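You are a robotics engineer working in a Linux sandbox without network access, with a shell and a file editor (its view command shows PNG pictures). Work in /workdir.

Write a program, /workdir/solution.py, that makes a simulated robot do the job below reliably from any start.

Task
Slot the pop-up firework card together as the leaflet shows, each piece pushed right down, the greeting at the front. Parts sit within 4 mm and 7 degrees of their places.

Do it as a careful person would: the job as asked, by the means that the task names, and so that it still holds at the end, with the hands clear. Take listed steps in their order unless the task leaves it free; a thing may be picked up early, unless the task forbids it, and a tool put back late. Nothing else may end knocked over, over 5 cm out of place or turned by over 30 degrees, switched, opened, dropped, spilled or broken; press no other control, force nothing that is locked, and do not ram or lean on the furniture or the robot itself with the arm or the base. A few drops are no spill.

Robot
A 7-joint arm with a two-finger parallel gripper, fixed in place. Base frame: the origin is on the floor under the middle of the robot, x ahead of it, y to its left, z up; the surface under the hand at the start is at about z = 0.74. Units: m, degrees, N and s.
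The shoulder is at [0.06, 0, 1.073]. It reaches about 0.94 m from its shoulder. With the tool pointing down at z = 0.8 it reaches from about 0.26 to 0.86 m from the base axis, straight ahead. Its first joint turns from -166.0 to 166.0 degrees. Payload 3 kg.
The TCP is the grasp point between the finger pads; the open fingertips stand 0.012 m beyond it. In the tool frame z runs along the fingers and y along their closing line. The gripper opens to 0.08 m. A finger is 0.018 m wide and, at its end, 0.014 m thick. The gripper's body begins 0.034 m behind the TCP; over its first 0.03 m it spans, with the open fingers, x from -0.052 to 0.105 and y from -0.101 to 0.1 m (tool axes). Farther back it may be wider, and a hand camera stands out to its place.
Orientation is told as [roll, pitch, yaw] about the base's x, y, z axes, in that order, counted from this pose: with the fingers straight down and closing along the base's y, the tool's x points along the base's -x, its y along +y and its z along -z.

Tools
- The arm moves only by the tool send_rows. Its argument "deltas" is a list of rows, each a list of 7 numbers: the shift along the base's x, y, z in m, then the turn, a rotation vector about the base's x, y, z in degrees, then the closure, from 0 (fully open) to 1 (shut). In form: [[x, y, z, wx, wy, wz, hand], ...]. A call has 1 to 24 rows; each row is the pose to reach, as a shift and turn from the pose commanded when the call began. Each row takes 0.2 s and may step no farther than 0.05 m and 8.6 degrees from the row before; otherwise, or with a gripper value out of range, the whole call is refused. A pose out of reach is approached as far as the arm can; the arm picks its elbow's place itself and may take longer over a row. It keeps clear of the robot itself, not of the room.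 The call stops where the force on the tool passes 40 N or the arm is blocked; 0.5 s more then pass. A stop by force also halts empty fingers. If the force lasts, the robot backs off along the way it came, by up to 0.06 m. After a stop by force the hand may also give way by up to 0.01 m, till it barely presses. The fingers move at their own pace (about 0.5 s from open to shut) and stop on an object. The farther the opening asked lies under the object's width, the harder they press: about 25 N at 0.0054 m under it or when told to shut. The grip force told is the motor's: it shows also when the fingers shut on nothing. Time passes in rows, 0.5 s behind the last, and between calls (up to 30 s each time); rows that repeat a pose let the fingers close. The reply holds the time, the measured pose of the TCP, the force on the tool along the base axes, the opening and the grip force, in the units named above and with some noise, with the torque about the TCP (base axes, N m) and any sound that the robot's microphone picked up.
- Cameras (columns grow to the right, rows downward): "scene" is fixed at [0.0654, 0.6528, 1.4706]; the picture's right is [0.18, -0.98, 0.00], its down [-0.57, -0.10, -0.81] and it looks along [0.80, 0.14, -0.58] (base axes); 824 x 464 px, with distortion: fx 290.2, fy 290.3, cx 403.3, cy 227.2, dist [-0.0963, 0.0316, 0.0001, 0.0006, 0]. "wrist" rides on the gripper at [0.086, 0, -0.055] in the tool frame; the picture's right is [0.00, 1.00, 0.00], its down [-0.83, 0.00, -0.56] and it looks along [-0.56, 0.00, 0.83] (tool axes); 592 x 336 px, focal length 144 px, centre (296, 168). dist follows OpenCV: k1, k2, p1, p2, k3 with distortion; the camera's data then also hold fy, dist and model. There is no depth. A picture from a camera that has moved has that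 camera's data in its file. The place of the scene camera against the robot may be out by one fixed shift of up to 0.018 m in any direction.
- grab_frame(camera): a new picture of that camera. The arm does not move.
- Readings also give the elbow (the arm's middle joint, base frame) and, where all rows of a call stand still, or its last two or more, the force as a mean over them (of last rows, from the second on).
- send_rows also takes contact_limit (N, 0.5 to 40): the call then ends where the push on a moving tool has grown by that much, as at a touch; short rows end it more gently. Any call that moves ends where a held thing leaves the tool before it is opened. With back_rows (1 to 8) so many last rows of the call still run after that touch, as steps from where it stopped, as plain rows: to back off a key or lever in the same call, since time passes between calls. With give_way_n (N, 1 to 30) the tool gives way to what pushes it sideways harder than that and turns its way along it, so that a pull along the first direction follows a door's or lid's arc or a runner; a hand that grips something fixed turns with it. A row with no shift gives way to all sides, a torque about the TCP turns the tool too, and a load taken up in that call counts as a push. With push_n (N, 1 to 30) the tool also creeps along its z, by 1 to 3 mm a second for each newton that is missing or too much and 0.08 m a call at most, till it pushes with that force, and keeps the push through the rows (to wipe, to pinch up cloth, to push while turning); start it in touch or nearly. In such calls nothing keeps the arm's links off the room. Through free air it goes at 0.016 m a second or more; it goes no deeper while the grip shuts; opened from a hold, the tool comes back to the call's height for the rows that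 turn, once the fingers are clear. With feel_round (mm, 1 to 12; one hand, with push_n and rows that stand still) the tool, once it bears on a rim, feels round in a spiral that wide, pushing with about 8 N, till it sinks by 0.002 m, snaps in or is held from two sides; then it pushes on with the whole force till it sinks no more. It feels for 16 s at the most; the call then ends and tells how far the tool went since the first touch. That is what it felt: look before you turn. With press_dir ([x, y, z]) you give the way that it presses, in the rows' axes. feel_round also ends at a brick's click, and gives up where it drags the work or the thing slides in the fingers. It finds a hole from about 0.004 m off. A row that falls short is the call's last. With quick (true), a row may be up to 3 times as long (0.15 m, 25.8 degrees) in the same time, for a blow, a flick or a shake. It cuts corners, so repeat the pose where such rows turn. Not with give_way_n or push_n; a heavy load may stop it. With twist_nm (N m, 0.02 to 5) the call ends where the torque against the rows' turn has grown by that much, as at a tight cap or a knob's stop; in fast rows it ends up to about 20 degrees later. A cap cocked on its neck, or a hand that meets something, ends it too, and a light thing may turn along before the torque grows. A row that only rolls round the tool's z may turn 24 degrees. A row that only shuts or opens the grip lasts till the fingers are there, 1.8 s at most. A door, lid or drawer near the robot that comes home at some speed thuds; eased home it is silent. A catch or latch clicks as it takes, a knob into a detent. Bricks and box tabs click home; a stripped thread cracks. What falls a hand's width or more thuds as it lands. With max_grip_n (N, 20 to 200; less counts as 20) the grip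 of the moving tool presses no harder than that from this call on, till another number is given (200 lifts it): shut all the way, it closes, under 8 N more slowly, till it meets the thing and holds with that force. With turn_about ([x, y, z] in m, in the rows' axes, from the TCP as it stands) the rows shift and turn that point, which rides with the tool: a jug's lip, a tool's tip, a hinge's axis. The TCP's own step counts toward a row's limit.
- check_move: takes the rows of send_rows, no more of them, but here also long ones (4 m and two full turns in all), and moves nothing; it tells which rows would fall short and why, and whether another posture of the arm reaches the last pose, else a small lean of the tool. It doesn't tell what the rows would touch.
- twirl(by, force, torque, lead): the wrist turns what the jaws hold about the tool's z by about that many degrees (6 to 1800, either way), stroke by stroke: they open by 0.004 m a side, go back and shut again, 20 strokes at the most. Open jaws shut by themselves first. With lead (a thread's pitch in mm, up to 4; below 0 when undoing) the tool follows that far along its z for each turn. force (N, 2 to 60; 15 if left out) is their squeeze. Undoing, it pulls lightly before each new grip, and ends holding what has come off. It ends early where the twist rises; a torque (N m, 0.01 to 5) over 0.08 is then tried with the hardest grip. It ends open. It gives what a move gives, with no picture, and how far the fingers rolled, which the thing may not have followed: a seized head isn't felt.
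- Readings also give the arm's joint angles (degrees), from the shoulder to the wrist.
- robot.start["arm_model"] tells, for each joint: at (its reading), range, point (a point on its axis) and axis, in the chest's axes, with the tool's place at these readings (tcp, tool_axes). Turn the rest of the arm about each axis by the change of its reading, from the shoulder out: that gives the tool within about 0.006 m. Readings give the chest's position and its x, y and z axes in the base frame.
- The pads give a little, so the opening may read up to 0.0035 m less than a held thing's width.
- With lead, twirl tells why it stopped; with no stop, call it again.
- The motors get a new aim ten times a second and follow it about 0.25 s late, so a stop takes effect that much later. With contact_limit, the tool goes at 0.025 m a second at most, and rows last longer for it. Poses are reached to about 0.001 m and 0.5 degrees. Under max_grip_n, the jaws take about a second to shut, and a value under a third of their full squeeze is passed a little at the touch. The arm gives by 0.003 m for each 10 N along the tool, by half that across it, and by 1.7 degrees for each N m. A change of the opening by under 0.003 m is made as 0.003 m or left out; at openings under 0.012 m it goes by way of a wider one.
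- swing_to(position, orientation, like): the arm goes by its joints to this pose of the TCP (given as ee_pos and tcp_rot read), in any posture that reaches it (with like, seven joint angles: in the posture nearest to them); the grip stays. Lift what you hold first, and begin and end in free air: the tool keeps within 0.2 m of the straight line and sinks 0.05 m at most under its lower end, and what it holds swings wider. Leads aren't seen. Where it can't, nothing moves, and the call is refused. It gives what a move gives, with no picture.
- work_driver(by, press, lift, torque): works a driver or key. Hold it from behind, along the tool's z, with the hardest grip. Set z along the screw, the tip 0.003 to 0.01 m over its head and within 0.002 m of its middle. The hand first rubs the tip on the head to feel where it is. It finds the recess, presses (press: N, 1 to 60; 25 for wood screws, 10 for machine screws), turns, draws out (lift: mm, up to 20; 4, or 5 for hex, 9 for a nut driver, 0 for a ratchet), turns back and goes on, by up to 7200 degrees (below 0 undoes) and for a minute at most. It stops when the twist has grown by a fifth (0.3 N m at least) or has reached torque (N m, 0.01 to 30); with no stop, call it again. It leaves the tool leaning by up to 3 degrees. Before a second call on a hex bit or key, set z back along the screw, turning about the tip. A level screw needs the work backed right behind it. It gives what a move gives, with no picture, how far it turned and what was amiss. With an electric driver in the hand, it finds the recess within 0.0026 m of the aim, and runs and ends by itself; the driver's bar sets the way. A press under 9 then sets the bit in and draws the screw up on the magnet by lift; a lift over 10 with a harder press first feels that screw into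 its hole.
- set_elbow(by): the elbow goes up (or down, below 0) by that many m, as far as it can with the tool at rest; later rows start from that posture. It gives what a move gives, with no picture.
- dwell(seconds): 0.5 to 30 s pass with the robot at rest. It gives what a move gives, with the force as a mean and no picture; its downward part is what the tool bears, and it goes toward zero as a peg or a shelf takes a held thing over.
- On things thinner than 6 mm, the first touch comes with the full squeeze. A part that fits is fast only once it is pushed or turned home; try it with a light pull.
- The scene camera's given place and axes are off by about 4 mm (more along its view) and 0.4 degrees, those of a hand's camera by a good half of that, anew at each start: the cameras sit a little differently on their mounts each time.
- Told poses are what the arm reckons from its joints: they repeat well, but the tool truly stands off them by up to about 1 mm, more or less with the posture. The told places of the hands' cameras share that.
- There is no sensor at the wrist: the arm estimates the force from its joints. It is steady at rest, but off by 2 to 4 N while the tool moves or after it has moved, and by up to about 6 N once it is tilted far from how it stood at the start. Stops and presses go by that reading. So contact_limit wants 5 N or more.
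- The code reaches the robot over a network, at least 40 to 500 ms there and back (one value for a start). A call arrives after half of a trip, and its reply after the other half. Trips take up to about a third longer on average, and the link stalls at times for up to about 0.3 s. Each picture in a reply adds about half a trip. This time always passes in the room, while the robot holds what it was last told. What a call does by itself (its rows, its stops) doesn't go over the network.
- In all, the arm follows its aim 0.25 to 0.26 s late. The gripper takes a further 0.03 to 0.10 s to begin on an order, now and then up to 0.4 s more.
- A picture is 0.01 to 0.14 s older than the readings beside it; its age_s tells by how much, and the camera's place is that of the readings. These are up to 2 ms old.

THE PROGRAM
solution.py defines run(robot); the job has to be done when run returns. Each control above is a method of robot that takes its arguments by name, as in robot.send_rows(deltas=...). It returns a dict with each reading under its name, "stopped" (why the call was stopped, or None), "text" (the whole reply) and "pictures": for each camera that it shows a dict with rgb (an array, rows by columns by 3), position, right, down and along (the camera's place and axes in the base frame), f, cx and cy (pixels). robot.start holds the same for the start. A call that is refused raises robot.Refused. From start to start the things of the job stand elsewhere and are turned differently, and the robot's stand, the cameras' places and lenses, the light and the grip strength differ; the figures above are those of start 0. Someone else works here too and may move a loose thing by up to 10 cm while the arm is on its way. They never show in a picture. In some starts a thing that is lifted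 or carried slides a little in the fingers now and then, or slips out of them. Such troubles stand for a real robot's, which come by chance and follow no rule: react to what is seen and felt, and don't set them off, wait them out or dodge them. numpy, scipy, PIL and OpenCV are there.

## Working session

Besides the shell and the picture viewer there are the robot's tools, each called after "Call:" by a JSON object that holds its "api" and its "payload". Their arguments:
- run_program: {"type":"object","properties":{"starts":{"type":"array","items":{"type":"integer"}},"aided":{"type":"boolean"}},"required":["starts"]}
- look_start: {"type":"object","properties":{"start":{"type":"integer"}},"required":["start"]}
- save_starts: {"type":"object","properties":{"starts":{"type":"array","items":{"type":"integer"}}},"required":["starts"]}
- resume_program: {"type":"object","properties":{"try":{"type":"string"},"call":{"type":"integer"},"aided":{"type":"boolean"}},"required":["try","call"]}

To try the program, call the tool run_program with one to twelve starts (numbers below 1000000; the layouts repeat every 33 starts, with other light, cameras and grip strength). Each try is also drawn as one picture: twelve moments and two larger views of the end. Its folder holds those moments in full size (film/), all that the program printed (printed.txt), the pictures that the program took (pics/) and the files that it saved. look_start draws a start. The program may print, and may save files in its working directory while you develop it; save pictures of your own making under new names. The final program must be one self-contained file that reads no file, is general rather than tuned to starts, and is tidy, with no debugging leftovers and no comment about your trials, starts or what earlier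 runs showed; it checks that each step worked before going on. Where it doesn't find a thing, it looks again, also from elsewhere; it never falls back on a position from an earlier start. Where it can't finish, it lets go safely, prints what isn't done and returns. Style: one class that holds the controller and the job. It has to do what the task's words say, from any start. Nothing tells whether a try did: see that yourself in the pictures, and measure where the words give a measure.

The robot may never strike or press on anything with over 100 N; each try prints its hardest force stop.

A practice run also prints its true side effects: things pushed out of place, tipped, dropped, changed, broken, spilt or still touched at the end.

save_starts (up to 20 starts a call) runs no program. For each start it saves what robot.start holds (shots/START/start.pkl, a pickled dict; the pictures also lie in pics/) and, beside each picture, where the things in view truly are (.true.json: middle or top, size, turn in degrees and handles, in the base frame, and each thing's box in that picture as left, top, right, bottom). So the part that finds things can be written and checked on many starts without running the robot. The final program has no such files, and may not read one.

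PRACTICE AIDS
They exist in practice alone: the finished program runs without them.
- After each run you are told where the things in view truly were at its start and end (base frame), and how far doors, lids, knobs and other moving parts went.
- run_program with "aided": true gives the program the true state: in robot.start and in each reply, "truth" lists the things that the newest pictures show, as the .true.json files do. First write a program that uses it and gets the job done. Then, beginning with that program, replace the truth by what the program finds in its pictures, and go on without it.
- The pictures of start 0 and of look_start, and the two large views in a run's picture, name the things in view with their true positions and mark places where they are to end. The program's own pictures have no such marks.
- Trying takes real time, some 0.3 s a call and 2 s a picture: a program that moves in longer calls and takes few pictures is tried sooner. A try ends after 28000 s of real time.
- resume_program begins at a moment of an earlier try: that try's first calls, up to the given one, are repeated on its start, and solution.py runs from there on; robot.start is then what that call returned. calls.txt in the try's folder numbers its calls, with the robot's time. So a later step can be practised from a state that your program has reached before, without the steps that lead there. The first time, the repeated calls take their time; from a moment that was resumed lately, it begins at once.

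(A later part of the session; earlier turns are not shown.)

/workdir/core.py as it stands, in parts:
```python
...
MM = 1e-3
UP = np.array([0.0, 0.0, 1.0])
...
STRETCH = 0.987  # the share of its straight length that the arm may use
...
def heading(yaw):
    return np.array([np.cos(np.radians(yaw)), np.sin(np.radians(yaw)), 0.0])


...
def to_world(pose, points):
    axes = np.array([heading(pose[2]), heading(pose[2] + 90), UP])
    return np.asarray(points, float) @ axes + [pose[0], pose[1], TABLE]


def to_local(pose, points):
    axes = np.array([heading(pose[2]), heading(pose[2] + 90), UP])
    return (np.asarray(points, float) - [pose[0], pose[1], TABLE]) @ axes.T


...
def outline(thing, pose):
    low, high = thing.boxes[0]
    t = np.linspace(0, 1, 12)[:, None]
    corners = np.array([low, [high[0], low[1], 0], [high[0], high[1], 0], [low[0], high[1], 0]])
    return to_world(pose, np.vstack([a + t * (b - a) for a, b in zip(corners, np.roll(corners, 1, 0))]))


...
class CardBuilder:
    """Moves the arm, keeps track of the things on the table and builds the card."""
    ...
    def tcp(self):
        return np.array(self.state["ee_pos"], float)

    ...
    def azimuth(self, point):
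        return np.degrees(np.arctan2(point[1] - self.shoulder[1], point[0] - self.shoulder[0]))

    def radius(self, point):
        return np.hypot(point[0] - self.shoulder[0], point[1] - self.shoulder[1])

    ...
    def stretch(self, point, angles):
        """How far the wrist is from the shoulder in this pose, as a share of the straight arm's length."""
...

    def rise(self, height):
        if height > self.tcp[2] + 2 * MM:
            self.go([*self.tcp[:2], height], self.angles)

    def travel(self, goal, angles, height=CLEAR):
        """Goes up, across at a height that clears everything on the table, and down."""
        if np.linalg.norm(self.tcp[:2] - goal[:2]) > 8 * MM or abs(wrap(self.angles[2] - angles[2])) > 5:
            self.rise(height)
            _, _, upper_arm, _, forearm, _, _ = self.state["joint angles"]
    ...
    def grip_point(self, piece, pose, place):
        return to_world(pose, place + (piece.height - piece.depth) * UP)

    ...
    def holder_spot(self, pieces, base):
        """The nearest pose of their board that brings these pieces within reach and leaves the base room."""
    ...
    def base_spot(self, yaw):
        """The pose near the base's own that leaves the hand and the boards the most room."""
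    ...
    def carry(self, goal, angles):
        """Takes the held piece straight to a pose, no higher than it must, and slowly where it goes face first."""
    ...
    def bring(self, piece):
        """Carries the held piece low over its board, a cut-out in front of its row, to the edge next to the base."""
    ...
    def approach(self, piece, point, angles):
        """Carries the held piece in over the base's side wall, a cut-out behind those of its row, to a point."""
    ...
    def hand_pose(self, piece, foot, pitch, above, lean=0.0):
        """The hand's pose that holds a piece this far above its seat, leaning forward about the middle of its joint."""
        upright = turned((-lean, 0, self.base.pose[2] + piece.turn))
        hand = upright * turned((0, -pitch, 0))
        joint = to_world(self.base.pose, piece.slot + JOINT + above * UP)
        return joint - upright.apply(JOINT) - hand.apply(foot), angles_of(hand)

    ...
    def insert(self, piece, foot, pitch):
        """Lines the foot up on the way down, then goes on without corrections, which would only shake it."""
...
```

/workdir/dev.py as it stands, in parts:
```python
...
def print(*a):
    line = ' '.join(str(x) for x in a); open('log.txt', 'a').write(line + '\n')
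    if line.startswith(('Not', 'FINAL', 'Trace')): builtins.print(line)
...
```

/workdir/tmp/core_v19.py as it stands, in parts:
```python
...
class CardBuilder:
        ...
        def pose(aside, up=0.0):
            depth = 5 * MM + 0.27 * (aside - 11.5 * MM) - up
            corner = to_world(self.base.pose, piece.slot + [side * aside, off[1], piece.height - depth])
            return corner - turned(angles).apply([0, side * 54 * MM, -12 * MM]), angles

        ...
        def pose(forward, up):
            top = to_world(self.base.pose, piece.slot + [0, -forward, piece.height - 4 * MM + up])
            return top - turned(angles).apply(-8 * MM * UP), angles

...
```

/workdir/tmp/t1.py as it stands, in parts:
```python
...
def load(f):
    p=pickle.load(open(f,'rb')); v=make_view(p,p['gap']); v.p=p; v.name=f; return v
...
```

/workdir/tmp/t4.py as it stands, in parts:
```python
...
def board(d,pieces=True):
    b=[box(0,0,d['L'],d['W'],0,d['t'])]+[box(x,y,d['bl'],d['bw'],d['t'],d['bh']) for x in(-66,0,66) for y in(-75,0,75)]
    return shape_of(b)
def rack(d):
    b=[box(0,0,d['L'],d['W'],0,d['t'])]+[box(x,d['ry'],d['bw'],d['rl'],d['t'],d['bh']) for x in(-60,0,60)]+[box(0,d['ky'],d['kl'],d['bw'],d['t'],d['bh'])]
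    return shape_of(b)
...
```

```bash
cd /workdir && sed -n 961,1454p core.py | head -c 29500
```

```text
        edge = np.sign(to_local(holder.pose, np.r_[self.base.pose[:2], 0])[0]) * (holder.boxes[0][1, 0] - 17 * MM)
        if holder is self.board:
            here[1] -= 20 * MM
            self.go(to_world(holder.pose, here), self.angles, step=0.01)
        if piece is not self.backdrop:
            self.go(to_world(holder.pose, [edge, *here[1:]]), self.angles, step=0.025 if holder is self.board else 0.01)

    def approach(self, piece, point, angles):
        """Carries the held piece in over the base's side wall, a cut-out behind those of its row, to a point."""
        here, there = to_local(self.base.pose, [self.tcp, point])
        lane = there + [0, 18 * MM * (piece in self.cutouts), 0]
        gate = 82 * MM + (22 * MM if piece in self.struts else piece.width / 2)
        if abs(here[0]) > gate:
            self.carry(to_world(self.base.pose, [np.sign(here[0]) * gate, lane[1], 66 * MM - self.foot[2]]), angles)
        if np.linalg.norm(here[:2] - there[:2]) > 0.02:
            self.carry(to_world(self.base.pose, lane), angles)
        if np.linalg.norm(self.tcp - point) > 2 * MM:
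            self.go(point, angles, step=0.01)

    def hand_pose(self, piece, foot, pitch, above, lean=0.0):
        """The hand's pose that holds a piece this far above its seat, leaning forward about the middle of its joint."""
        upright = turned((-lean, 0, self.base.pose[2] + piece.turn))
        hand = upright * turned((0, -pitch, 0))
        joint = to_world(self.base.pose, piece.slot + JOINT + above * UP)
        return joint - upright.apply(JOINT) - hand.apply(foot), angles_of(hand)

    def put(self, piece):
        """Lowers the held piece into its slots, presses it home and lets go."""
        foot, pitch = self.foot, 0.0
        tries = [(1, 0), (1, 0), (0, 0), (1, 1), (1, -1), (0, 1), (0, -1), (1, 2), (1, -2), (1, 0)]
        for _ in range(len(tries)):
            point, angles = self.hand_pose(piece, foot, pitch, 38 * MM + 0.3 * min(piece.height, 0.12))
            self.approach(piece, point - 0.03 * heading(angles[2]) * (piece is self.backdrop), angles)
            view = self.look()
            if not self.track(self.base, view):
                continue
            trust, aside = tries.pop(0)
            forward, up, pitch = trust * find_slide(view, self.mount, self.tcp, self.angles, piece, self.foot)
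            foot = turned((0, pitch, 0)).apply(self.foot) + [forward + aside * MM, 0, up]
            if self.insert(piece, foot, pitch):
                self.held, piece.placed, piece.lost = None, True, None
                self.fingers(13 * MM)
                self.nudge(0.025 * UP, 5)
                return
            self.nudge(0.03 * UP, 6)
        self.set_down(piece, self.foot, 0, True)
        self.let_go()
        raise LookupError(f"the {piece.name} does not go into its slots and has to be gripped anew")

    def insert(self, piece, foot, pitch):
        """Lines the foot up on the way down, then goes on without corrections, which would only shake it."""
        def miss():
            joint = foot + turned((0, pitch, 0)).apply(JOINT)
            return to_world(self.base.pose, piece.slot + JOINT) - self.tcp - turned(self.angles).apply(joint)

        self.go(*self.hand_pose(piece, foot, pitch, 40 * MM, piece.lean))
        for _ in range(6):
            if not self.nudge(np.r_[0.5 * miss()[:2], -3 * MM], contact_limit=6):
                return False
        if not self.nudge((miss()[2] + 2 * MM) * UP, 12, contact_limit=6):
            return False
        pressed = self.touch()
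        seated = pressed > 0 and miss()[2] > -4 * MM
        self.nudge((pressed + 0.6 * MM) * UP, 2)
        return seated

    def touch(self, lag=1.6 * MM):
        """Feels its way down until the hand lags so far behind its aim; gives that lag, or 0 where nothing is met."""
        start = self.tcp[2]
        for i in range(1, 19):
            self.nudge(-0.6 * MM * UP)
            pressed = self.tcp[2] - (start - 0.6 * MM * i)
            if pressed > lag:
                return pressed
        return 0.0

    # Standing leaning pieces up

    def inspect(self):
        """For each piece that should stand out of the card, how well its top shows and how far off it is."""
        self.fingers(WIDE)
        views = [self.look_at(self.base.pose, self.base.pose[2] + 90 + turn, back, height)
                 for turn, back, height in ((-35, 0.075, 0.95), (35, 0.075, 0.95), (0, 0.06, 0.95))]
        self.track(self.base, views[-1])
        return [(piece, *find_top(views, self.mount, self.base.pose, piece.slot, piece))
                for piece in self.cutouts + [self.backdrop] if piece.placed]

    def lead(self, piece, off):
        """Sets the shut fingertips on top of a piece in the card, and leads that top to where it should rest.

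        The hand leans forward, away from the higher rows behind. Tells whether the piece sits right down.
        """
        angles = np.array([0, -10 if piece.height < 0.1 else -4, self.base.pose[2] + 90])
        start = off * piece.height / (piece.height - 0.7 * HEAD)
        goal = [0, -0.02 * piece.lean * piece.height, 0]
        spot = piece.slot + piece.height * UP + start + np.array([-5 * np.sign(off[0]), -3, 0]) * MM
        top = to_world(self.base.pose, spot)
        point = top + turned(angles).apply(12 * MM * UP)
        self.fingers(0)
        down = self.feel_down(point, angles, lag=0.85 * MM) > 0 and self.tcp[2] < point[2] + 2.5 * MM
        self.nudge(turned((0, 0, self.base.pose[2])).apply(goal - start), 14, contact_limit=8)
        self.nudge(4 * MM * UP, 8)
        self.nudge(0.025 * UP, 4)
        return down

    def stands_well(self, piece, off):
        """Whether a piece whose top is this far off still has its middle and its tilt within the task's limits."""
        x, y = off[:2] / MM
        if piece is self.backdrop:
            return abs(y) < 6
        if piece.height > 0.1:
            return abs(x) < 2.6 and y < 6
        return abs(x) < 3.2 or (piece.height < 0.07 and -2.5 < y < 3.3)

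    def tidy(self):
        """Straightens what leans too far in the play of its slots, and checks the finished card.

        A cut-out rests best leaning forward against its strut: there friction keeps it from tipping sideways.
        """
        for _ in range(20):
            tops = self.inspect()
            missing = [piece.name for piece, score, _ in tops if score < 0.3]
            if missing:
                raise RuntimeError(f"the {missing[0]} does not show in its place")
            askew = [(piece, off) for piece, _, off in tops if not self.stands_well(piece, off)]
            if not askew:
                return
            self.lead(*askew[0])
        raise RuntimeError("some pieces still lean in their slots")

    # Picking up a fallen piece

    def blocks(self):
        """The boxes that the hand has to keep clear of."""
        blocks = [(thing.pose, corners) for thing in self.things for corners in thing.boxes]
        for piece in self.pieces:
            if piece.lost is None and piece is not self.held:
                pose, place = self.where(piece)
                half = np.abs(heading(piece.turn)) * piece.width / 2 + np.abs(heading(piece.turn + 90)) * 5 * MM
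                blocks.append((pose, place + np.array([-half, half + (piece.height + 2 * MM) * UP])))
        return blocks

    def faces(self, piece):
        """The faces of all other things, each with whether it may be mistaken for this piece."""
        shell = self.base.boxes[0]
        walls = faces_of(self.base.pose, shell)[:4] + faces_of(self.base.pose, shell * [1, 1, 0])[4:]
        faces = [(face, piece is self.backdrop) for face in walls]
        faces += [(face, False) for thing in (self.board, self.rack) for corners in thing.boxes
                  for face in faces_of(thing.pose, corners)]
        for other in self.pieces:
            if other.lost is None:
                pose, place = self.where(other)
                lean = turned((4 * (other.placed and other.lean > 0), 0, 0)) * turned((0, 0, other.turn))
                same = self.backdrop in (piece, other) or other.name.split()[1:] == piece.name.split()[1:]
                same &= (other in self.struts) == (piece in self.struts)
                faces.append((to_world(pose, place + lean.apply(other.corners)), same))
        return faces

    def spot(self, piece, views, centre):
        """How well a fallen piece shows in these views, the place of its foot and its rotation."""
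        finds = [(score * (1.3 if sign.upright else 1), foot, turn) for sign in piece.signs
                 for score, foot, turn in [find_loose(views, self.mount, sign, centre, self.faces(piece))]]
        score, foot, turn = max(finds, key=lambda find: find[0])
        if piece is self.backdrop:
            bands = foot + turn.apply([(x, 0, z) for z in (12, 126) for x in range(-50, 51, 5)]).reshape(2, -1, 3) * MM
            greens = [sample(view.rgb[..., 1], project(view, self.mount, bands)) for view in views]
            plain, printed = np.median(greens, 0).mean(1)
            if plain > printed:
                foot, turn = foot + turn.apply(piece.height * UP), turn * turned((0, 180, 0))
        return score, foot, turn

    def refresh(self, views, centre):
        """Updates the poses of the things near a centre, which work on a fallen piece may have shifted."""
        for thing in self.things:
            if distance(thing.pose, thing.boxes[0], np.r_[centre[:2], 0]) < 0.06:
                fits = [fit(thing, thing.pose, views, self.mount, rough=rough) for rough in ((), (12, 8, 4))]
                pose, _, share = max(fits, key=lambda result: result[2])
                if share > 0.55:
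                    thing.pose = pose

    def seek(self, piece):
        """Looks for a fallen piece from all sides; gives the place of its foot and its rotation, or None."""
        centres = [piece.lost, to_world(piece.holder.pose, [0, -0.1, 0]), self.base.pose, piece.holder.pose]
        height = 0.99 if piece is self.backdrop else 0.925
        self.fingers(WIDE)
        for _ in range(6):
            centre = centres.pop(0)
            views = [self.look_at(centre, self.azimuth(centre) + turn, 0.06, height) for turn in range(-80, 171, 50)]
            self.refresh(views, centre)
            score, foot, turn = self.spot(piece, views, centre)
            middle = foot + turn.apply(piece.height / 2 * UP)
            if score > 0.3 and np.linalg.norm(middle[:2] - centre[:2]) < 0.06:
                piece.lost = middle
                return self.settled(piece, foot, turn)
            centres = [middle] * int(score > 0.25) + centres + [centre]
        return None

    def settled(self, piece, foot, turn):
        """The pose of a piece that lies about level, set flat on what is under it."""
        along = turn.apply(UP)
        if abs(turn.apply([0, 1, 0])[2]) < 0.99 or abs(along[2]) > 0.07 + 0.1 * (piece.height < 0.03):
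            return foot, turn
        flat = turned((90, 0, 90 + np.degrees(np.arctan2(along[1], along[0]))))
        place = foot + piece.height / 2 * (along - flat.apply(UP))
        rise = sunk(place + flat.apply(piece.contour[:, 0]), self.blocks()) + 1.5 * MM
        return (place + rise * UP, flat) if abs(rise) < 5.5 * MM else (foot, turn)

    def grips(self, piece, foot, turn):
        """The grips on a fallen piece that keep clear of everything, first those that bring it nearest to upright."""
        blocks, found = self.blocks(), []
        for (rank, (x, z, axis, width)), side, most in itertools.product(enumerate(piece.holds), (1, -1), (0, 12, 25)):
            line, spot = side * turn.as_matrix()[:, axis], foot + turn.apply([x, 0, z]) * MM
            slope, yaw = np.degrees(np.arcsin(np.clip(line[2], -1, 1))), np.degrees(np.arctan2(line[1], line[0])) - 90
            roll = np.clip(slope, -most, most)
            if abs(slope - roll) > (12 if axis == 2 else 32) or abs(slope) < most - 8 or not self.can_turn(spot, yaw):
                continue
            righted = Rotation.from_rotvec((axis == 1) * (roll - slope) * heading(yaw), degrees=True) * turn
            base, up = spot - righted.apply([x, 0, z]) * MM, righted.apply(UP)
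            if axis == 2:
                base, up = base + piece.height / 2 * up, np.sign(righted.apply([0, 1, 0])[2]) * righted.apply([0, 1, 0])
            spot = spot - width / 2 * MM * np.sin(np.radians(abs(slope - roll))) * UP
            hand, frame = hand_points(width), turned((roll, 0, yaw))
            level = np.clip(-in_hand(spot, frame, base, up)[1], -20, 40)
            for pitch, shift in itertools.product([level, *range(-20, 41, 10)], np.array([-2.5, 0, -6.5, 3, 6.5]) * MM):
                axes = frame * turned((0, pitch, 0))
                tcp = spot - axes.apply([shift, 0, -4 * MM])
                tcp += max(sunk(tcp + axes.apply(hand), blocks), 0) * UP
                local = axes.inv().apply(np.vstack([spot, foot + turn.apply(piece.contour[:, 0])]) - tcp)
                bite = min(local[0, 2] + 12 * MM, 6 * MM)
                if bite < -0.5 * MM or abs(local[0, 0]) > 7.5 * MM or local[:, 2].max() > BODY - 3 * MM:
                    continue
                held, upright = in_hand(tcp, axes, base, up)
                point, angles = self.stand_pose(held, upright)
                ready = axis == 1 and abs(upright) < 1 and held[2] < piece.depth - piece.height + 3 * MM
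                stands = -22 < upright < 75 and sunk(point + turned(angles).apply(hand), blocks) < -3 * MM
                merit = (20 * ready + 10 * (stands and axis != 2) + bite / MM - 0.5 * rank - 0.02 * abs(pitch)
                         - 0.05 * abs(slope - roll) - 100 * abs(shift + 2.5 * MM * ready))
                found.append(Record(merit=merit, tcp=tcp, angles=angles_of(axes), opening=(width + 12) * MM,
                                    axis=axis, base=base, up=up, ready=ready, stands=stands, side=side))
        return found

    def scoops(self, piece, foot, turn):
        """The grips with a rolled hand on a lying piece's free top edge, which the lower finger lifts as it closes."""
        def along(angle):
            return np.cos(np.radians(angle)) * heading(way) + np.sin(np.radians(angle)) * UP

        across, _, up = turn.as_matrix().T
        way, slope = np.degrees([np.arctan2(up[1], up[0]), np.arcsin(np.clip(up[2], -1, 1))])
        opening = min(1.3 * piece.height, WIDE)
        blocks, hand, found = self.blocks(), hand_points(opening / MM, 0), []
        offsets = np.arange(-24, 25, 6) * MM if piece is self.backdrop else [0]
        rolls, bites = np.arange(25, 56, 2.5), np.array([14, 11, 8]) * MM
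        for x, roll, side, bite in itertools.product(offsets, rolls, (1, -1), bites):
            askew = 90 - roll - slope - np.degrees(opening / 2 / piece.height)
            angles, out = np.array([-side * roll, 0, way - 90 * side]), along(90 - roll)
            edge = foot + x * across + piece.height * up
            tcp = edge + (opening / 2 - 4 * MM) * along(180 - roll) + (12 * MM - bite) * out
            if (abs(across[2]) < 0.25 and -10 < askew < 22 and self.can_turn(tcp, angles[2])
                    and sunk(tcp + turned(angles).apply(hand), blocks) < 0):
                merit = 17 - 0.2 * abs(askew) + 0.4 * bite / MM - 30 * abs(x) + 20 * x * across @ heading(angles[2])
                base = tcp - x * across - (piece.height + 12 * MM - bite) * out
                found.append(Record(merit=merit, tcp=tcp, angles=angles, opening=opening,
                                    axis=1, base=base, up=out, ready=True))
        return found

    def landed(self, piece, foot, turn):
        """Where a piece has fallen into a free slot of its kind, presses it home there and tells so."""
        heights = JOINT, (piece.height - 0.7 * HEAD) * UP
        joint, head = (to_local(self.base.pose, foot + turn.apply(z)) - z for z in heights)
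        _, normal, up = turn.as_matrix().T
        square = abs(normal @ heading(self.base.pose[2] + piece.turn + 90)) > 0.98 and up[2] > 0.98
        for other in self.struts if piece in self.struts else [piece]:
            if square and not other.placed and np.abs(joint - other.slot).max() < 4.5 * MM:
                piece.slot, other.slot = other.slot, piece.slot
                piece.placed = self.lead(piece, (head - piece.slot) * [1, 1, 0])
                piece.lost = None if piece.placed else piece.lost
                return piece.placed
        return False

    def recover(self, piece):
        """Works a fallen piece step by step into a pose in which it can be taken upright by its faces.

        Gives the place of its foot in the hand's frame, or None where the hand can't get at it.
        """
        missed = 0
        for _ in range(14):
            pose = self.seek(piece)
            if pose is None or self.landed(piece, *pose):
                return None
            grips = sorted(self.grips(piece, *pose) + self.scoops(piece, *pose), key=lambda grip: -grip.merit)
            grips = [grip for grip in grips if self.stretch(grip.tcp, grip.angles) < STRETCH]
            grip = next((grip for grip in grips[missed:120:4] if self.reaches(grip.tcp, grip.angles)), None)
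            if grip is None or missed > 1:
                missed = 0
                if not (self.shove if piece is self.backdrop else self.drag)(piece, *pose) and grip is None:
                    return None
                continue
            missed = 0 if self.pick(piece, grip) else missed + 1
            if self.held:
                foot, pitch = in_hand(self.tcp, turned(self.angles), grip.base, grip.up)
                out = turned(self.angles).apply(UP) if grip.ready else UP
                self.move(self.tcp + 0.03 * out, self.angles, step=5 * MM)
                if grip.ready:
                    return foot
                if grip.axis == 2:
                    self.lay_on_wall(piece, foot, pitch, grip.side)
                else:
                    self.set_down(piece, foot, pitch, grip.stands)
            self.let_go(grip.opening)
        return None

    def pick(self, piece, grip):
        """Feels its way into a grip on a fallen piece and closes the fingers, gently where they meet its edges."""
        out = turned(grip.angles).apply(UP) if grip.axis == 1 and abs(grip.angles[0]) > 5 else UP
        self.fingers(grip.opening)
        try:
            self.travel(grip.tcp + 0.03 * out, grip.angles)
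        except RuntimeError:
            return False
        self.move(grip.tcp + 6 * MM * out, grip.angles, step=5 * MM, contact_limit=6)
        self.move(grip.tcp - 2 * MM * out * (not grip.ready), grip.angles, step=1 * MM, contact_limit=6)
        self.opening = 0
        self.send([np.zeros(6)] * 6, max_grip_n=200 if grip.ready else 20)
        if 1.5 * MM < self.state["finger_gap"] < (6 * MM if grip.axis == 1 else grip.opening - 9 * MM):
            self.held = piece
        return self.held is not None

    def feel_down(self, point, angles, height=CLEAR, lag=1.6 * MM):
        """Goes to a point where the hand or what it holds should touch down; gives the lag with which it presses."""
        self.travel(point + 0.03 * UP, angles, height)
        self.move(point + 6 * MM * UP, angles, step=5 * MM, contact_limit=6)
        self.move(point + 2.5 * MM * UP, angles, step=1 * MM, contact_limit=6)
        return self.touch(lag)

    def drag(self, piece, foot, turn):
        """Sets the shut fingertips on a lying piece that can't be gripped, and draws it to where there is more room."""
        blocks, hand, contour = self.blocks(), hand_points(0, 1), foot + turn.apply(piece.contour[:, 0])
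        spots = [foot + turn.apply([x + aside, 0, z]) * MM for aside in (0, 8, -8)
                 for x, z, axis, width in piece.holds if axis != 1 and width > 20]
        normal, ways, lengths = turn.apply([0, 1, 0]), range(0, 360, 10), np.arange(20, 121, 20) * MM
        if distance(self.base.pose, self.base.boxes[0], piece.lost) < 0:
            return False
        if abs(normal[2]) < 0.5:
            spots = [contour[np.argmax(contour[:, 2] - 0.1 * np.linalg.norm(contour - piece.lost, axis=1))]]
            if piece in self.struts:
                ways, lengths = np.degrees(np.arctan2(normal[1], normal[0])) + [90, -90], lengths[:4]
        shifts = []
        for way, length in itertools.product(ways, lengths):
            shift = length * heading(way)
            if self.on_table(piece.lost + shift) > -20 * MM and self.radius(piece.lost + shift) < REACH - 0.03 and all(
                    sunk(contour + t * shift, blocks) < max(sunk(contour, blocks), 0) + 3 * MM
                    for t in np.linspace(0, 1, 8)[1:]):
                rooms = [min(distance(pose, corners, spot + shift) - 70 * MM * (corners[1, 2] > 45 * MM)
                             for pose, corners in blocks)
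                         for spot in spots]
                shifts.append((min(max(rooms), 40 * MM) - 0.1 * length, shift))
        for _, shift in sorted(shifts, key=lambda option: -option[0])[:12]:
            for pitch, spot, yaw in itertools.product((0, 15, -15), spots, angles_of(turn)[2] + np.arange(0, 360, 45)):
                angles, tips = (0, pitch, yaw), turned((0, pitch, yaw)).apply(hand)
                tcp = spot + 1.5 * MM * UP - tips[tips[:, 2] < tips[:, 2].min() + 0.1 * MM].mean(0)
                free = all(sunk(tcp + t * shift + tips, blocks) < 0 for t in np.linspace(0, 1, 6))
                if free and self.can_turn(spot, yaw) and self.reaches(tcp, angles):
                    self.fingers(0)
                    self.feel_down(tcp, angles)
                    self.nudge(shift, 20, push_n=6, press_dir=[0, 0, -1])
                    piece.lost = piece.lost + shift
                    self.back_off()
                    return True
        return False

    def shove(self, piece, foot, turn):
        """Pushes a sheet that lies flat on something toward its foot, with two fingertips, until its top tips up."""
        blocks, contour = self.blocks(), foot + turn.apply(piece.contour[:, 0])
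        across, _, up = turn.as_matrix().T
        middle = piece.lost + np.linspace(-0.5, 0.5, 25)[:, None] * piece.width * across
        borne = [length for length in np.arange(0, 0.16, 2 * MM) if sunk(middle - length * up, blocks) > -4 * MM]
        shift = -(max(borne, default=0) + 8 * MM) * up
        if abs(up[2]) > 0.1 or foot[2] < TABLE + 8 * MM or sunk(contour + shift, blocks) > 2 * MM:
            return False
        offsets = sorted(np.arange(-14, 15, 2) * MM, key=abs)
        for x, opening, turn_by in itertools.product(offsets, (46, 60, 72, 6), (0, 180)):
            angles = (0, 0, np.degrees(np.arctan2(up[1], up[0])) + turn_by)
            tcp = foot + (piece.height + 16 * MM) * up + x * across + 6 * MM * UP
            hand = turned(angles).apply(hand_points(opening, 0))
            free = all(sunk(tcp + t * (shift - 7 * MM * up) + hand, blocks) < 0 for t in np.linspace(0, 1, 9))
            if free and self.can_turn(tcp, angles[2]) and self.reaches(tcp + shift, angles):
                self.fingers(opening * MM)
                self.travel(tcp + 0.03 * UP, angles)
                if self.move(tcp, angles, step=2 * MM, contact_limit=6):
                    self.move(tcp + shift - 7 * MM * up, angles, step=4 * MM, contact_limit=6)
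                    self.nudge(0.02 * up, 4)
                    piece.lost = piece.lost + shift
                self.back_off()
                return True
        return False

    def stand_pose(self, foot, pitch):
        """The hand's pose that stands a piece up beside the board, turned as far as the arm's length needs."""
        place = to_world(self.board.pose, STAND)
        for turn in range(180, 241, 20):
            angles = np.array([0, pitch, self.board.pose[2] + turn])
            if self.stretch(place, angles) < 0.96:
                break
        return place - turned(angles).apply(foot), angles

    def set_down(self, piece, foot, pitch, upright):
        """Takes the held piece to the free place beside the board and lowers it until it touches the table."""
        point, angles = self.stand_pose(foot, pitch)
        if not upright:
            angles = np.array([0, np.clip(wrap(pitch - 90, 180), -20, 40), self.board.pose[2] + 90 * np.sign(pitch)])
            contour = turned(angles).apply(foot + turned((0, -pitch, 0)).apply(piece.contour[:, 0]))
            top = contour[np.argmax(piece.contour[:, 0, 2])]
            point = to_world(self.board.pose, LAY - [0, HEAD, 0]) - top
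            point += sunk(point + np.vstack([contour - 1.5 * MM * UP, turned(angles).apply(hand_points(3))]), []) * UP
        self.nudge(self.feel_down(point, angles, 1.0) * UP)
        piece.lost = self.tcp

    def lay_on_wall(self, piece, middle, pitch, side):
        """Lays a strut, held flat with its top to this side, on the base's front wall, with that top jutting out."""
        angles = np.array([0, pitch, self.base.pose[2] + 90 + 90 * side])
        point = to_world(self.base.pose, np.array([0, -58.5, 51.5]) * MM) - turned(angles).apply(middle)
        self.travel(point + 0.08 * UP, angles)
        self.track(self.base, self.look())
        piece.lost = to_world(self.base.pose, np.array([0, -58.5, 51.5]) * MM)
        self.nudge(self.feel_down(piece.lost - turned(angles).apply(middle), angles) * UP)

    def let_go(self, opening=0.0):
        self.held, self.opening = None, min(max(opening, self.state["finger_gap"] + 12 * MM), WIDE)
        self.send([np.zeros(6)] * 4, max_grip_n=200)
        self.back_off()

    # The job

    def install(self, piece):
        """Brings a piece into the card from its pocket or, once it is lost from there, from wherever it lies."""
        for _ in range(4):
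            try:
                foot = self.take(piece) if piece.lost is None else self.recover(piece)
                if foot is not None:
                    self.foot = foot
                    if piece.lost is None:
                        self.bring(piece)
                    self.put(piece)
                return
            except LookupError as trouble:
                print(f"Trouble: {trouble}.")

    def complete(self, pieces):
        """Installs the pieces up to the end of a step of the leaflet, and checks by sight that they stay in."""
        for _ in range(3):
            for piece in pieces:
                if not piece.placed:
                    self.install(piece)
            for piece, score, _ in self.inspect() if len(pieces) > len(self.struts) else []:
                if score < 0.27:
                    piece.placed, piece.lost = False, to_world(self.base.pose, piece.slot)
            if all(piece.placed for piece in pieces):
                return
        raise RuntimeError("a fallen piece could not be picked up")

    def build(self):
        self.survey()
        self.read_colours()
        covered = np.vstack([outline(thing, thing.pose) for thing in self.things])
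        self.hull = ConvexHull(covered[:, :2]).equations
        homes = [(holder, holder.pose.copy()) for holder in (self.board, self.rack)]
        self.face_front()
        for count in (3, 6, 9, 12, 13):
            self.complete(self.pieces[:count])
        for holder, home in homes:
            if np.linalg.norm(holder.pose[:2] - home[:2]) > 25 * MM:
                self.shift(holder, lambda: home)
        self.tidy()

    def withdraw(self):
        """Sets down what the hand still holds, and takes the hand clear of everything."""
        steps = [partial(self.set_down, self.held, self.foot, 0, True)] if self.held else []
        for step in steps + [self.let_go if self.held else self.back_off]:
            try:
                step()
            except (RuntimeError, LookupError, self.robot.Refused) as trouble:
                print(f"While withdrawing: {trouble}.")

    def run(self):
        try:
            self.build()
        except (RuntimeError, self.robot.Refused) as trouble:
            print(f"Not finished: {trouble}.")
            print("Not in the card:", ", ".join(piece.name for piece in self.pieces if not piece.placed) or "nothing")
        self.withdraw()


def run(robot):
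    CardBuilder(robot).run()
```

```bash
cd /workdir && cp core.py tmp/core_v27.py && cat > tmp/reach.py <<'E'
import sys; sys.path.insert(0,'.')
import numpy as np
from core import *
class R: start={"chest position":[0,0,1.073]}
b=CardBuilder(R())
for z in (0.78,0.85,0.9,0.937,0.97,1.0,1.03,1.06):
    out=[]
    for lim in (0.96,0.975,0.987,1.0):
        r=0.6
        while b.stretch(np.array([0.06+r,0,z]),(0,0,140))<lim: r+=0.001
        out.append(round(r,3))
    print(z,out)
E
python3 tmp/reach.py; cat dev.py | head -80; ls runs | awk -F_start '{print $1, $2%33}' | awk '$1>=56' | awk '{print $2}' | sort -n | uniq -c | tr '\n' ' '
```

```text
0.78 [0.774, 0.785, 0.794, 0.803]
0.85 [0.78, 0.79, 0.799, 0.808]
0.9 [0.779, 0.79, 0.798, 0.808]
0.937 [0.776, 0.787, 0.796, 0.805]
0.97 [0.772, 0.783, 0.791, 0.801]
1.0 [0.767, 0.778, 0.786, 0.796]
1.03 [0.76, 0.771, 0.78, 0.79]
1.06 [0.752, 0.763, 0.772, 0.782]


# ---- development logging ----
import pickle, time, traceback
np.set_printoptions(suppress=True, linewidth=200, precision=3)
_Core = CardBuilder
import builtins
def print(*a):
    line = ' '.join(str(x) for x in a); open('log.txt', 'a').write(line + '\n')
    if line.startswith(('Not', 'FINAL', 'Trace')): builtins.print(line)
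_fs = find_slide
def find_slide(*a):
    r = _fs(*a); print('   slide', (np.array(r[:3]) * [1e3, 1e3, 1]).round(2), *r[3:]); return r
_fl = find_loose; LAST = [0]
def find_loose(*a):
    r = _fl(*a); LAST.append(r[0]); print('   loose', r[0], r[1]); return r
class CardBuilder(_Core):
    quiet = ' '; n = 0; tag = 'survey'; truth = None; calls = 0
    def send(self, rows, **k):
        self.calls += 1
        try: r = super().send(rows, **k)
        except LookupError: print('! slip at call', self.calls + self.n, self.tag, (to_local(self.board.pose, self.tcp) * 1e3).round()); raise
        self.trace.append((self.tag, rows[-1], self.state['ee_pos'], self.state['tcp_rot'], self.state['wrist_force'], self.state['finger_gap'], self.state['clock'], self.state['joint angles']))
        if not r: print('   STOP', self.state['stopped'][:70], self.tcp, self.state['wrist_force'])
        if 'sound' in self.state or 'heard' in self.state['text']: print('   SOUND', [l for l in self.state['text'].split('\n') if 'sound' in l or 'heard' in l])
        return r
    def look(self):
        o = self.robot.grab_frame(camera='wrist'); p = dict(o['pictures']['wrist'])
        self.truth = o.get('truth')
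        p.update(ee=self.state['ee_pos'], rot=self.state['tcp_rot'], gap=self.state['finger_gap'], truth=self.truth, tag=self.tag, mount=self.mount,
                 poses=[t.pose for t in (self.base, self.board, self.rack)], held=self.held and self.held.name, foot=self.foot)
        pickle.dump(p, open('v%03d.pkl' % self.n, 'wb')); self.n += 1
        return make_view(p, p['gap'])
    def err(self, thing):
        for t in self.truth or []:
            if t['name'].endswith(thing.name): return ((thing.pose - [*t['centre'][:2], t['yaw']]) * [1e3, 1e3, 0]).round(1)[:2], float(round(wrap(thing.pose[2] - t['yaw']), 1))
    def track(self, thing, view, *a):
        old = thing.pose.copy(); sh = fit(thing, thing.pose, [view], self.mount)[2]
        r = super().track(thing, view, *a)
        print('  track v%03d' % (self.n - 1), thing.name, r, '%.2f' % sh, ((thing.pose - old) * [1e3, 1e3, 1]).round(2), self.err(thing) or ''); return r
    def locate(self, thing, *a):
        r = super().locate(thing, *a); print(' locate', thing.name, r, thing.pose, r and self.err(thing)); return r
    def untwist(self):
        print('! untwist', self.tag, self.state['joint angles']); self.calls += 1; super().untwist()
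    def calibrate(self):
        r = super().calibrate(); print(' mount', self.mount * [1e3, 1e3, 1e3, 1, 1, 1]); return r
    def greeting(self, s):
        r = super().greeting(s); print(' greeting', s, round(r, 3)); return r
    def slide(self, thing, spot, turn, opening, goal, lift):
        print(' slide', thing.name, thing.pose, '->', goal, spot, turn); self.tag = 'slide'; return super().slide(thing, spot, turn, opening, goal, lift)
    def card(self):
        if not self.truth: return ''
        o = {}; st = []; bd = ''
        for t in self.truth:
            x, y, z = to_local(self.base.pose, t['centre']) * 1e3
            if abs(x) > 70 or abs(y) > 70 or z > 110: continue
            if 'firework' in t['name']:
                c = round(x / 40); r = ['short', 'medium', 'tall'].index(t['name'].split()[0]); o[r, c] = (x - 40 * c, y + 39 - 26 * r, t['tilt'])
            if 'strut' in t['name']: st.append((round(x), round(y), t['tilt']))
            if 'backd' in t['name']: bd = 'bd %+.0f,%+.0f/%d' % (x, y - 39, t['tilt'])
        return ' '.join('%d,%d/%d' % s for s in sorted(st)) + ' | ' + ' '.join('%+.0f,%+.0f/%d' % o[k] for k in sorted(o)) + ' ' + bd
    def take(self, piece):
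        self.tag = 'take ' + piece.name; self.save(piece)
        print(piece.name, 'clock', self.state['clock'], 'call', self.calls + self.n)
        return super().take(piece)
    def save(self, piece):
        pickle.dump(dict(mount=self.mount, poses=[t.pose for t in (self.base, self.board, self.rack)], homes=[p.home for p in self.pieces], placed=[p.placed for p in self.pieces], hull=self.hull, opening=self.opening, call=self.calls + self.n), open('state%02d.pk' % self.pieces.index(piece) if False else 'state%02d.pk' % [p.name for p in self.pieces].index(piece.name), 'wb'))
    def insert(self, piece, foot, pitch, *a):
        self.tag = 'insert ' + piece.name; r = super().insert(piece, foot, pitch, *a)
        p, ang = self.hand_pose(piece, foot, pitch, 0, piece.lean)
        print('   insert', r, 'off', ((to_local(self.base.pose, self.tcp) - to_local(self.base.pose, p)) * 1e3).round(1), wrap(self.angles - ang).round(1), self.state['wrist_force']); return r
    def put(self, piece, *a):
        self.tag = 'put ' + piece.name; r = super().put(piece, *a)
        if self.truth: self.tag = 'after'; self.look(); print('   CARD', self.card())
        return r
    def nearest(self, piece, c):
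        ts = [t for t in self.truth or [] if (piece.name.split()[0] + ' fire' if 'cut' in piece.name else piece.name.split()[-1][:5]) in t['name']]
        return min(ts, key=lambda t: np.linalg.norm(np.array(t['centre']) - c), default=None)
    def seek(self, piece):
        self.tag = 'seek ' + piece.name; r = super().seek(piece)
      1 0       2 1       4 2       2 3       3 4       2 5       2 6       2 7       2 8       2 9       2 10       2 11       1 12       1 13       1 14       3 15       1 16       1 17       1 18       1 19       1 20       1 21       1 22       1 23       1 24       3 25       1 26       1 27       1 28       1 29       1 30       1 31       1 32 
```

```bash
cd /workdir && python3 - <<'E'
import json,glob,pickle,numpy as np,os
seen={}
for d in sorted(glob.glob('shots/*'),key=lambda s:int(s.split('/')[-1])):
    n=int(d.split('/')[-1])
    if n%33 in seen: continue
    fs=glob.glob(d+'/pics/*scene*.true.json')
    if not fs: continue
    t=json.load(open(fs[0]))
    st=pickle.load(open(d+'/start.pkl','rb'))
    seen[n%33]=(t,st['chest position'])
print(len(seen))
k=list(seen)[0]; print(str(seen[k][0])[:600])
E
```

```text
33
{'time_s': 0.0, 'things': [{'name': 'pop-up card base', 'centre': [0.63, 0.229, 0.765], 'size': [0.133, 0.125, 0.05], 'yaw': 29.0, 'tilt': 0, 'foot_top_z': [0.74, 0.79], 'box': [551, 302, 630, 367]}, {'name': 'slotted card strut', 'centre': [0.758, 0.092, 0.763], 'size': [0.137, 0.003, 0.028], 'yaw': 61.0, 'tilt': 0, 'foot_top_z': [0.749, 0.777], 'box': [597, 289, 648, 316]}, {'name': 'slotted card strut', 'centre': [0.81, 0.063, 0.763], 'size': [0.137, 0.003, 0.028], 'yaw': 61.0, 'tilt': 0, 'foot_top_z': [0.749, 0.777], 'box': [600, 279, 650, 303]}, {'name': 'slotted card strut', 'centre': [0
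```

```bash
cd /workdir && python3 - <<'E'
s=open('core.py').read()
a='''    def rise(self, height):
        if height > self.tcp[2] + 2 * MM:
            self.go([*self.tcp[:2], height], self.angles)
'''
b='''    def rise(self, height):
        """Goes up to a height, and toward the shoulder as far as the arm's length needs."""
        goal = np.r_[self.tcp[:2], height]
        if height > self.tcp[2] + 2 * MM:
            while self.stretch(goal, self.angles) > STRETCH and self.radius(goal) > 0.4:
                goal -= MM * heading(self.azimuth(goal))
            self.go(goal, self.angles)
'''
assert a in s; s=s.replace(a,b)
a='''        """Carries the held piece in over the base's side wall, a cut-out behind those of its row, to a point."""
        here, there = to_local(self.base.pose, [self.tcp, point])
        lane = there + [0, 18 * MM * (piece in self.cutouts), 0]
        gate = 82 * MM + (22 * MM if piece in self.struts else piece.width / 2)
        if abs(here[0]) > gate:
            self.carry(to_world(self.base.pose, [np.sign(here[0]) * gate, lane[1], 66 * MM - self.foot[2]]), angles)
'''
b='''        """Carries the held piece to a point over the base, a cut-out behind those of its row.

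        It comes in low over the side wall where the arm reaches that far, and else over all that is in the way.
        """
        here, there = to_local(self.base.pose, [self.tcp, point])
        lane = there + [0, 18 * MM * (piece in self.cutouts), 0]
        aside = 82 * MM + (22 * MM if piece in self.struts else piece.width / 2)
        gate = to_world(self.base.pose, [np.sign(here[0]) * aside, lane[1], 66 * MM - self.foot[2]])
        if abs(here[0]) > aside and self.stretch(gate, angles) < STRETCH:
            self.carry(gate, angles)
'''
assert a in s; s=s.replace(a,b)
open('core.py','w').write(s)
E
cp core.py solution.py; python3 -c "import solution"; awk 'length>120' solution.py | wc -l
cat > tmp/dry.py <<'E'
import sys; sys.path.insert(0,'.')
import json,glob,pickle,numpy as np
from core import *
class B(CardBuilder):
    def go(self, goal, angles, **k):
        self.log.append((self.stretch(np.array(goal,float),angles), self.tag, round(goal[2],3)))
        self.state=dict(self.state,ee_pos=list(goal),tcp_rot=list(angles))
for n in range(33):
    d='shots/%d'%n
    th={}
    for f in glob.glob(d+'/pics/*.true.json'):
        for t in json.load(open(f))['things']: th[(t['name'],tuple(t['centre']))]=t
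    th=list(th.values())
    class R: start=pickle.load(open(d+'/start.pkl','rb'))
    b=B(R()); b.log=[]
    g=lambda s:[t for t in th if s in t['name']]
    try:
        t=g('card base')[0]; b.base.pose=np.r_[t['centre'][:2],t['yaw']]
        t=g('backdrop')[0]; b.rack.pose=np.r_[(np.array(t['centre'])-0.085*heading(t['yaw']+90))[:2],t['yaw']]
        m=g('medium'); assert len(m)==3; b.board.pose=np.r_[np.mean([t['centre'][:2] for t in m],0),m[0]['yaw']]
    except Exception as e: print(n,'no truth'); continue
    b.hull=ConvexHull(np.vstack([outline(t,t.pose) for t in b.things])[:,:2]).equations
    b.base.pose=b.base_spot(b.board.pose[2])
    for p in b.pieces:
        b.tag=p.name
        row=[q for q in b.pieces if q.height==p.height and not q.placed]
        p.holder.pose=b.holder_spot(row,b.base.pose)
        pt=b.grip_point(p,p.holder.pose,p.home); ang=(0,0,p.holder.pose[2]+p.turn)
        b.go(pt,ang); b.foot=np.array([0,0,p.depth-p.height]); b.held=p; b.go(pt+0.032*UP,ang)
        b.bring(p)
        pt,ang=b.hand_pose(p,b.foot,0,38*MM+0.3*min(p.height,.12))
        b.approach(p,pt-0.03*heading(ang[2])*(p is b.backdrop),ang)
        b.go(*b.hand_pose(p,b.foot,0,40*MM,p.lean))
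        b.held=None; p.placed=True
    w=max(b.log); print(n,'%.3f'%b.radius(b.base.pose),'%.3f'%w[0],w[1],w[2],'top',max(l[2] for l in b.log))
E
python3 tmp/dry.py
```

```text
0
0 0.612 0.963 right strut 0.778 top 0.97
1 0.571 0.958 backdrop 0.911 top 0.97
2 0.620 0.949 backdrop 0.911 top 0.97
3 0.653 0.958 backdrop 0.911 top 0.97
4 0.664 0.965 right strut 0.778 top 0.97
5 0.724 0.981 backdrop 1.028 top 1.028
6 0.592 0.957 backdrop 0.911 top 0.97
7 0.676 0.958 backdrop 0.911 top 0.97
8 0.554 0.864 tall teal cut-out 0.892 top 0.97
9 0.596 0.958 backdrop 0.911 top 0.97
10 0.601 0.958 backdrop 0.911 top 0.97
11 0.607 0.958 backdrop 0.911 top 0.97
12 0.586 0.958 backdrop 0.911 top 0.97
13 0.657 0.958 backdrop 0.911 top 0.97
14 0.698 0.980 backdrop 0.936 top 0.97
15 0.584 0.958 backdrop 0.911 top 0.97
16 0.652 0.958 backdrop 0.911 top 0.97
17 0.549 0.939 backdrop 0.911 top 0.97
18 0.706 0.967 backdrop 0.936 top 0.97
19 0.590 0.961 right strut 0.778 top 0.97
20 0.661 0.958 backdrop 0.911 top 0.97
21 0.506 0.885 tall teal cut-out 0.892 top 0.97
22 0.671 0.958 backdrop 0.911 top 0.97
23 0.596 0.958 backdrop 0.911 top 0.97
24 0.609 0.958 backdrop 0.911 top 0.97
25 0.541 0.929 backdrop 0.911 top 0.97
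26 0.626 0.958 backdrop 0.911 top 0.97
27 0.642 0.958 backdrop 0.911 top 0.97
28 0.673 0.960 tall teal cut-out 0.892 top 0.97
29 0.592 0.958 backdrop 0.911 top 0.97
30 0.646 0.958 backdrop 0.911 top 0.97
31 0.549 0.896 tall teal cut-out 0.892 top 0.97
32 0.661 0.948 backdrop 0.911 top 0.97
```

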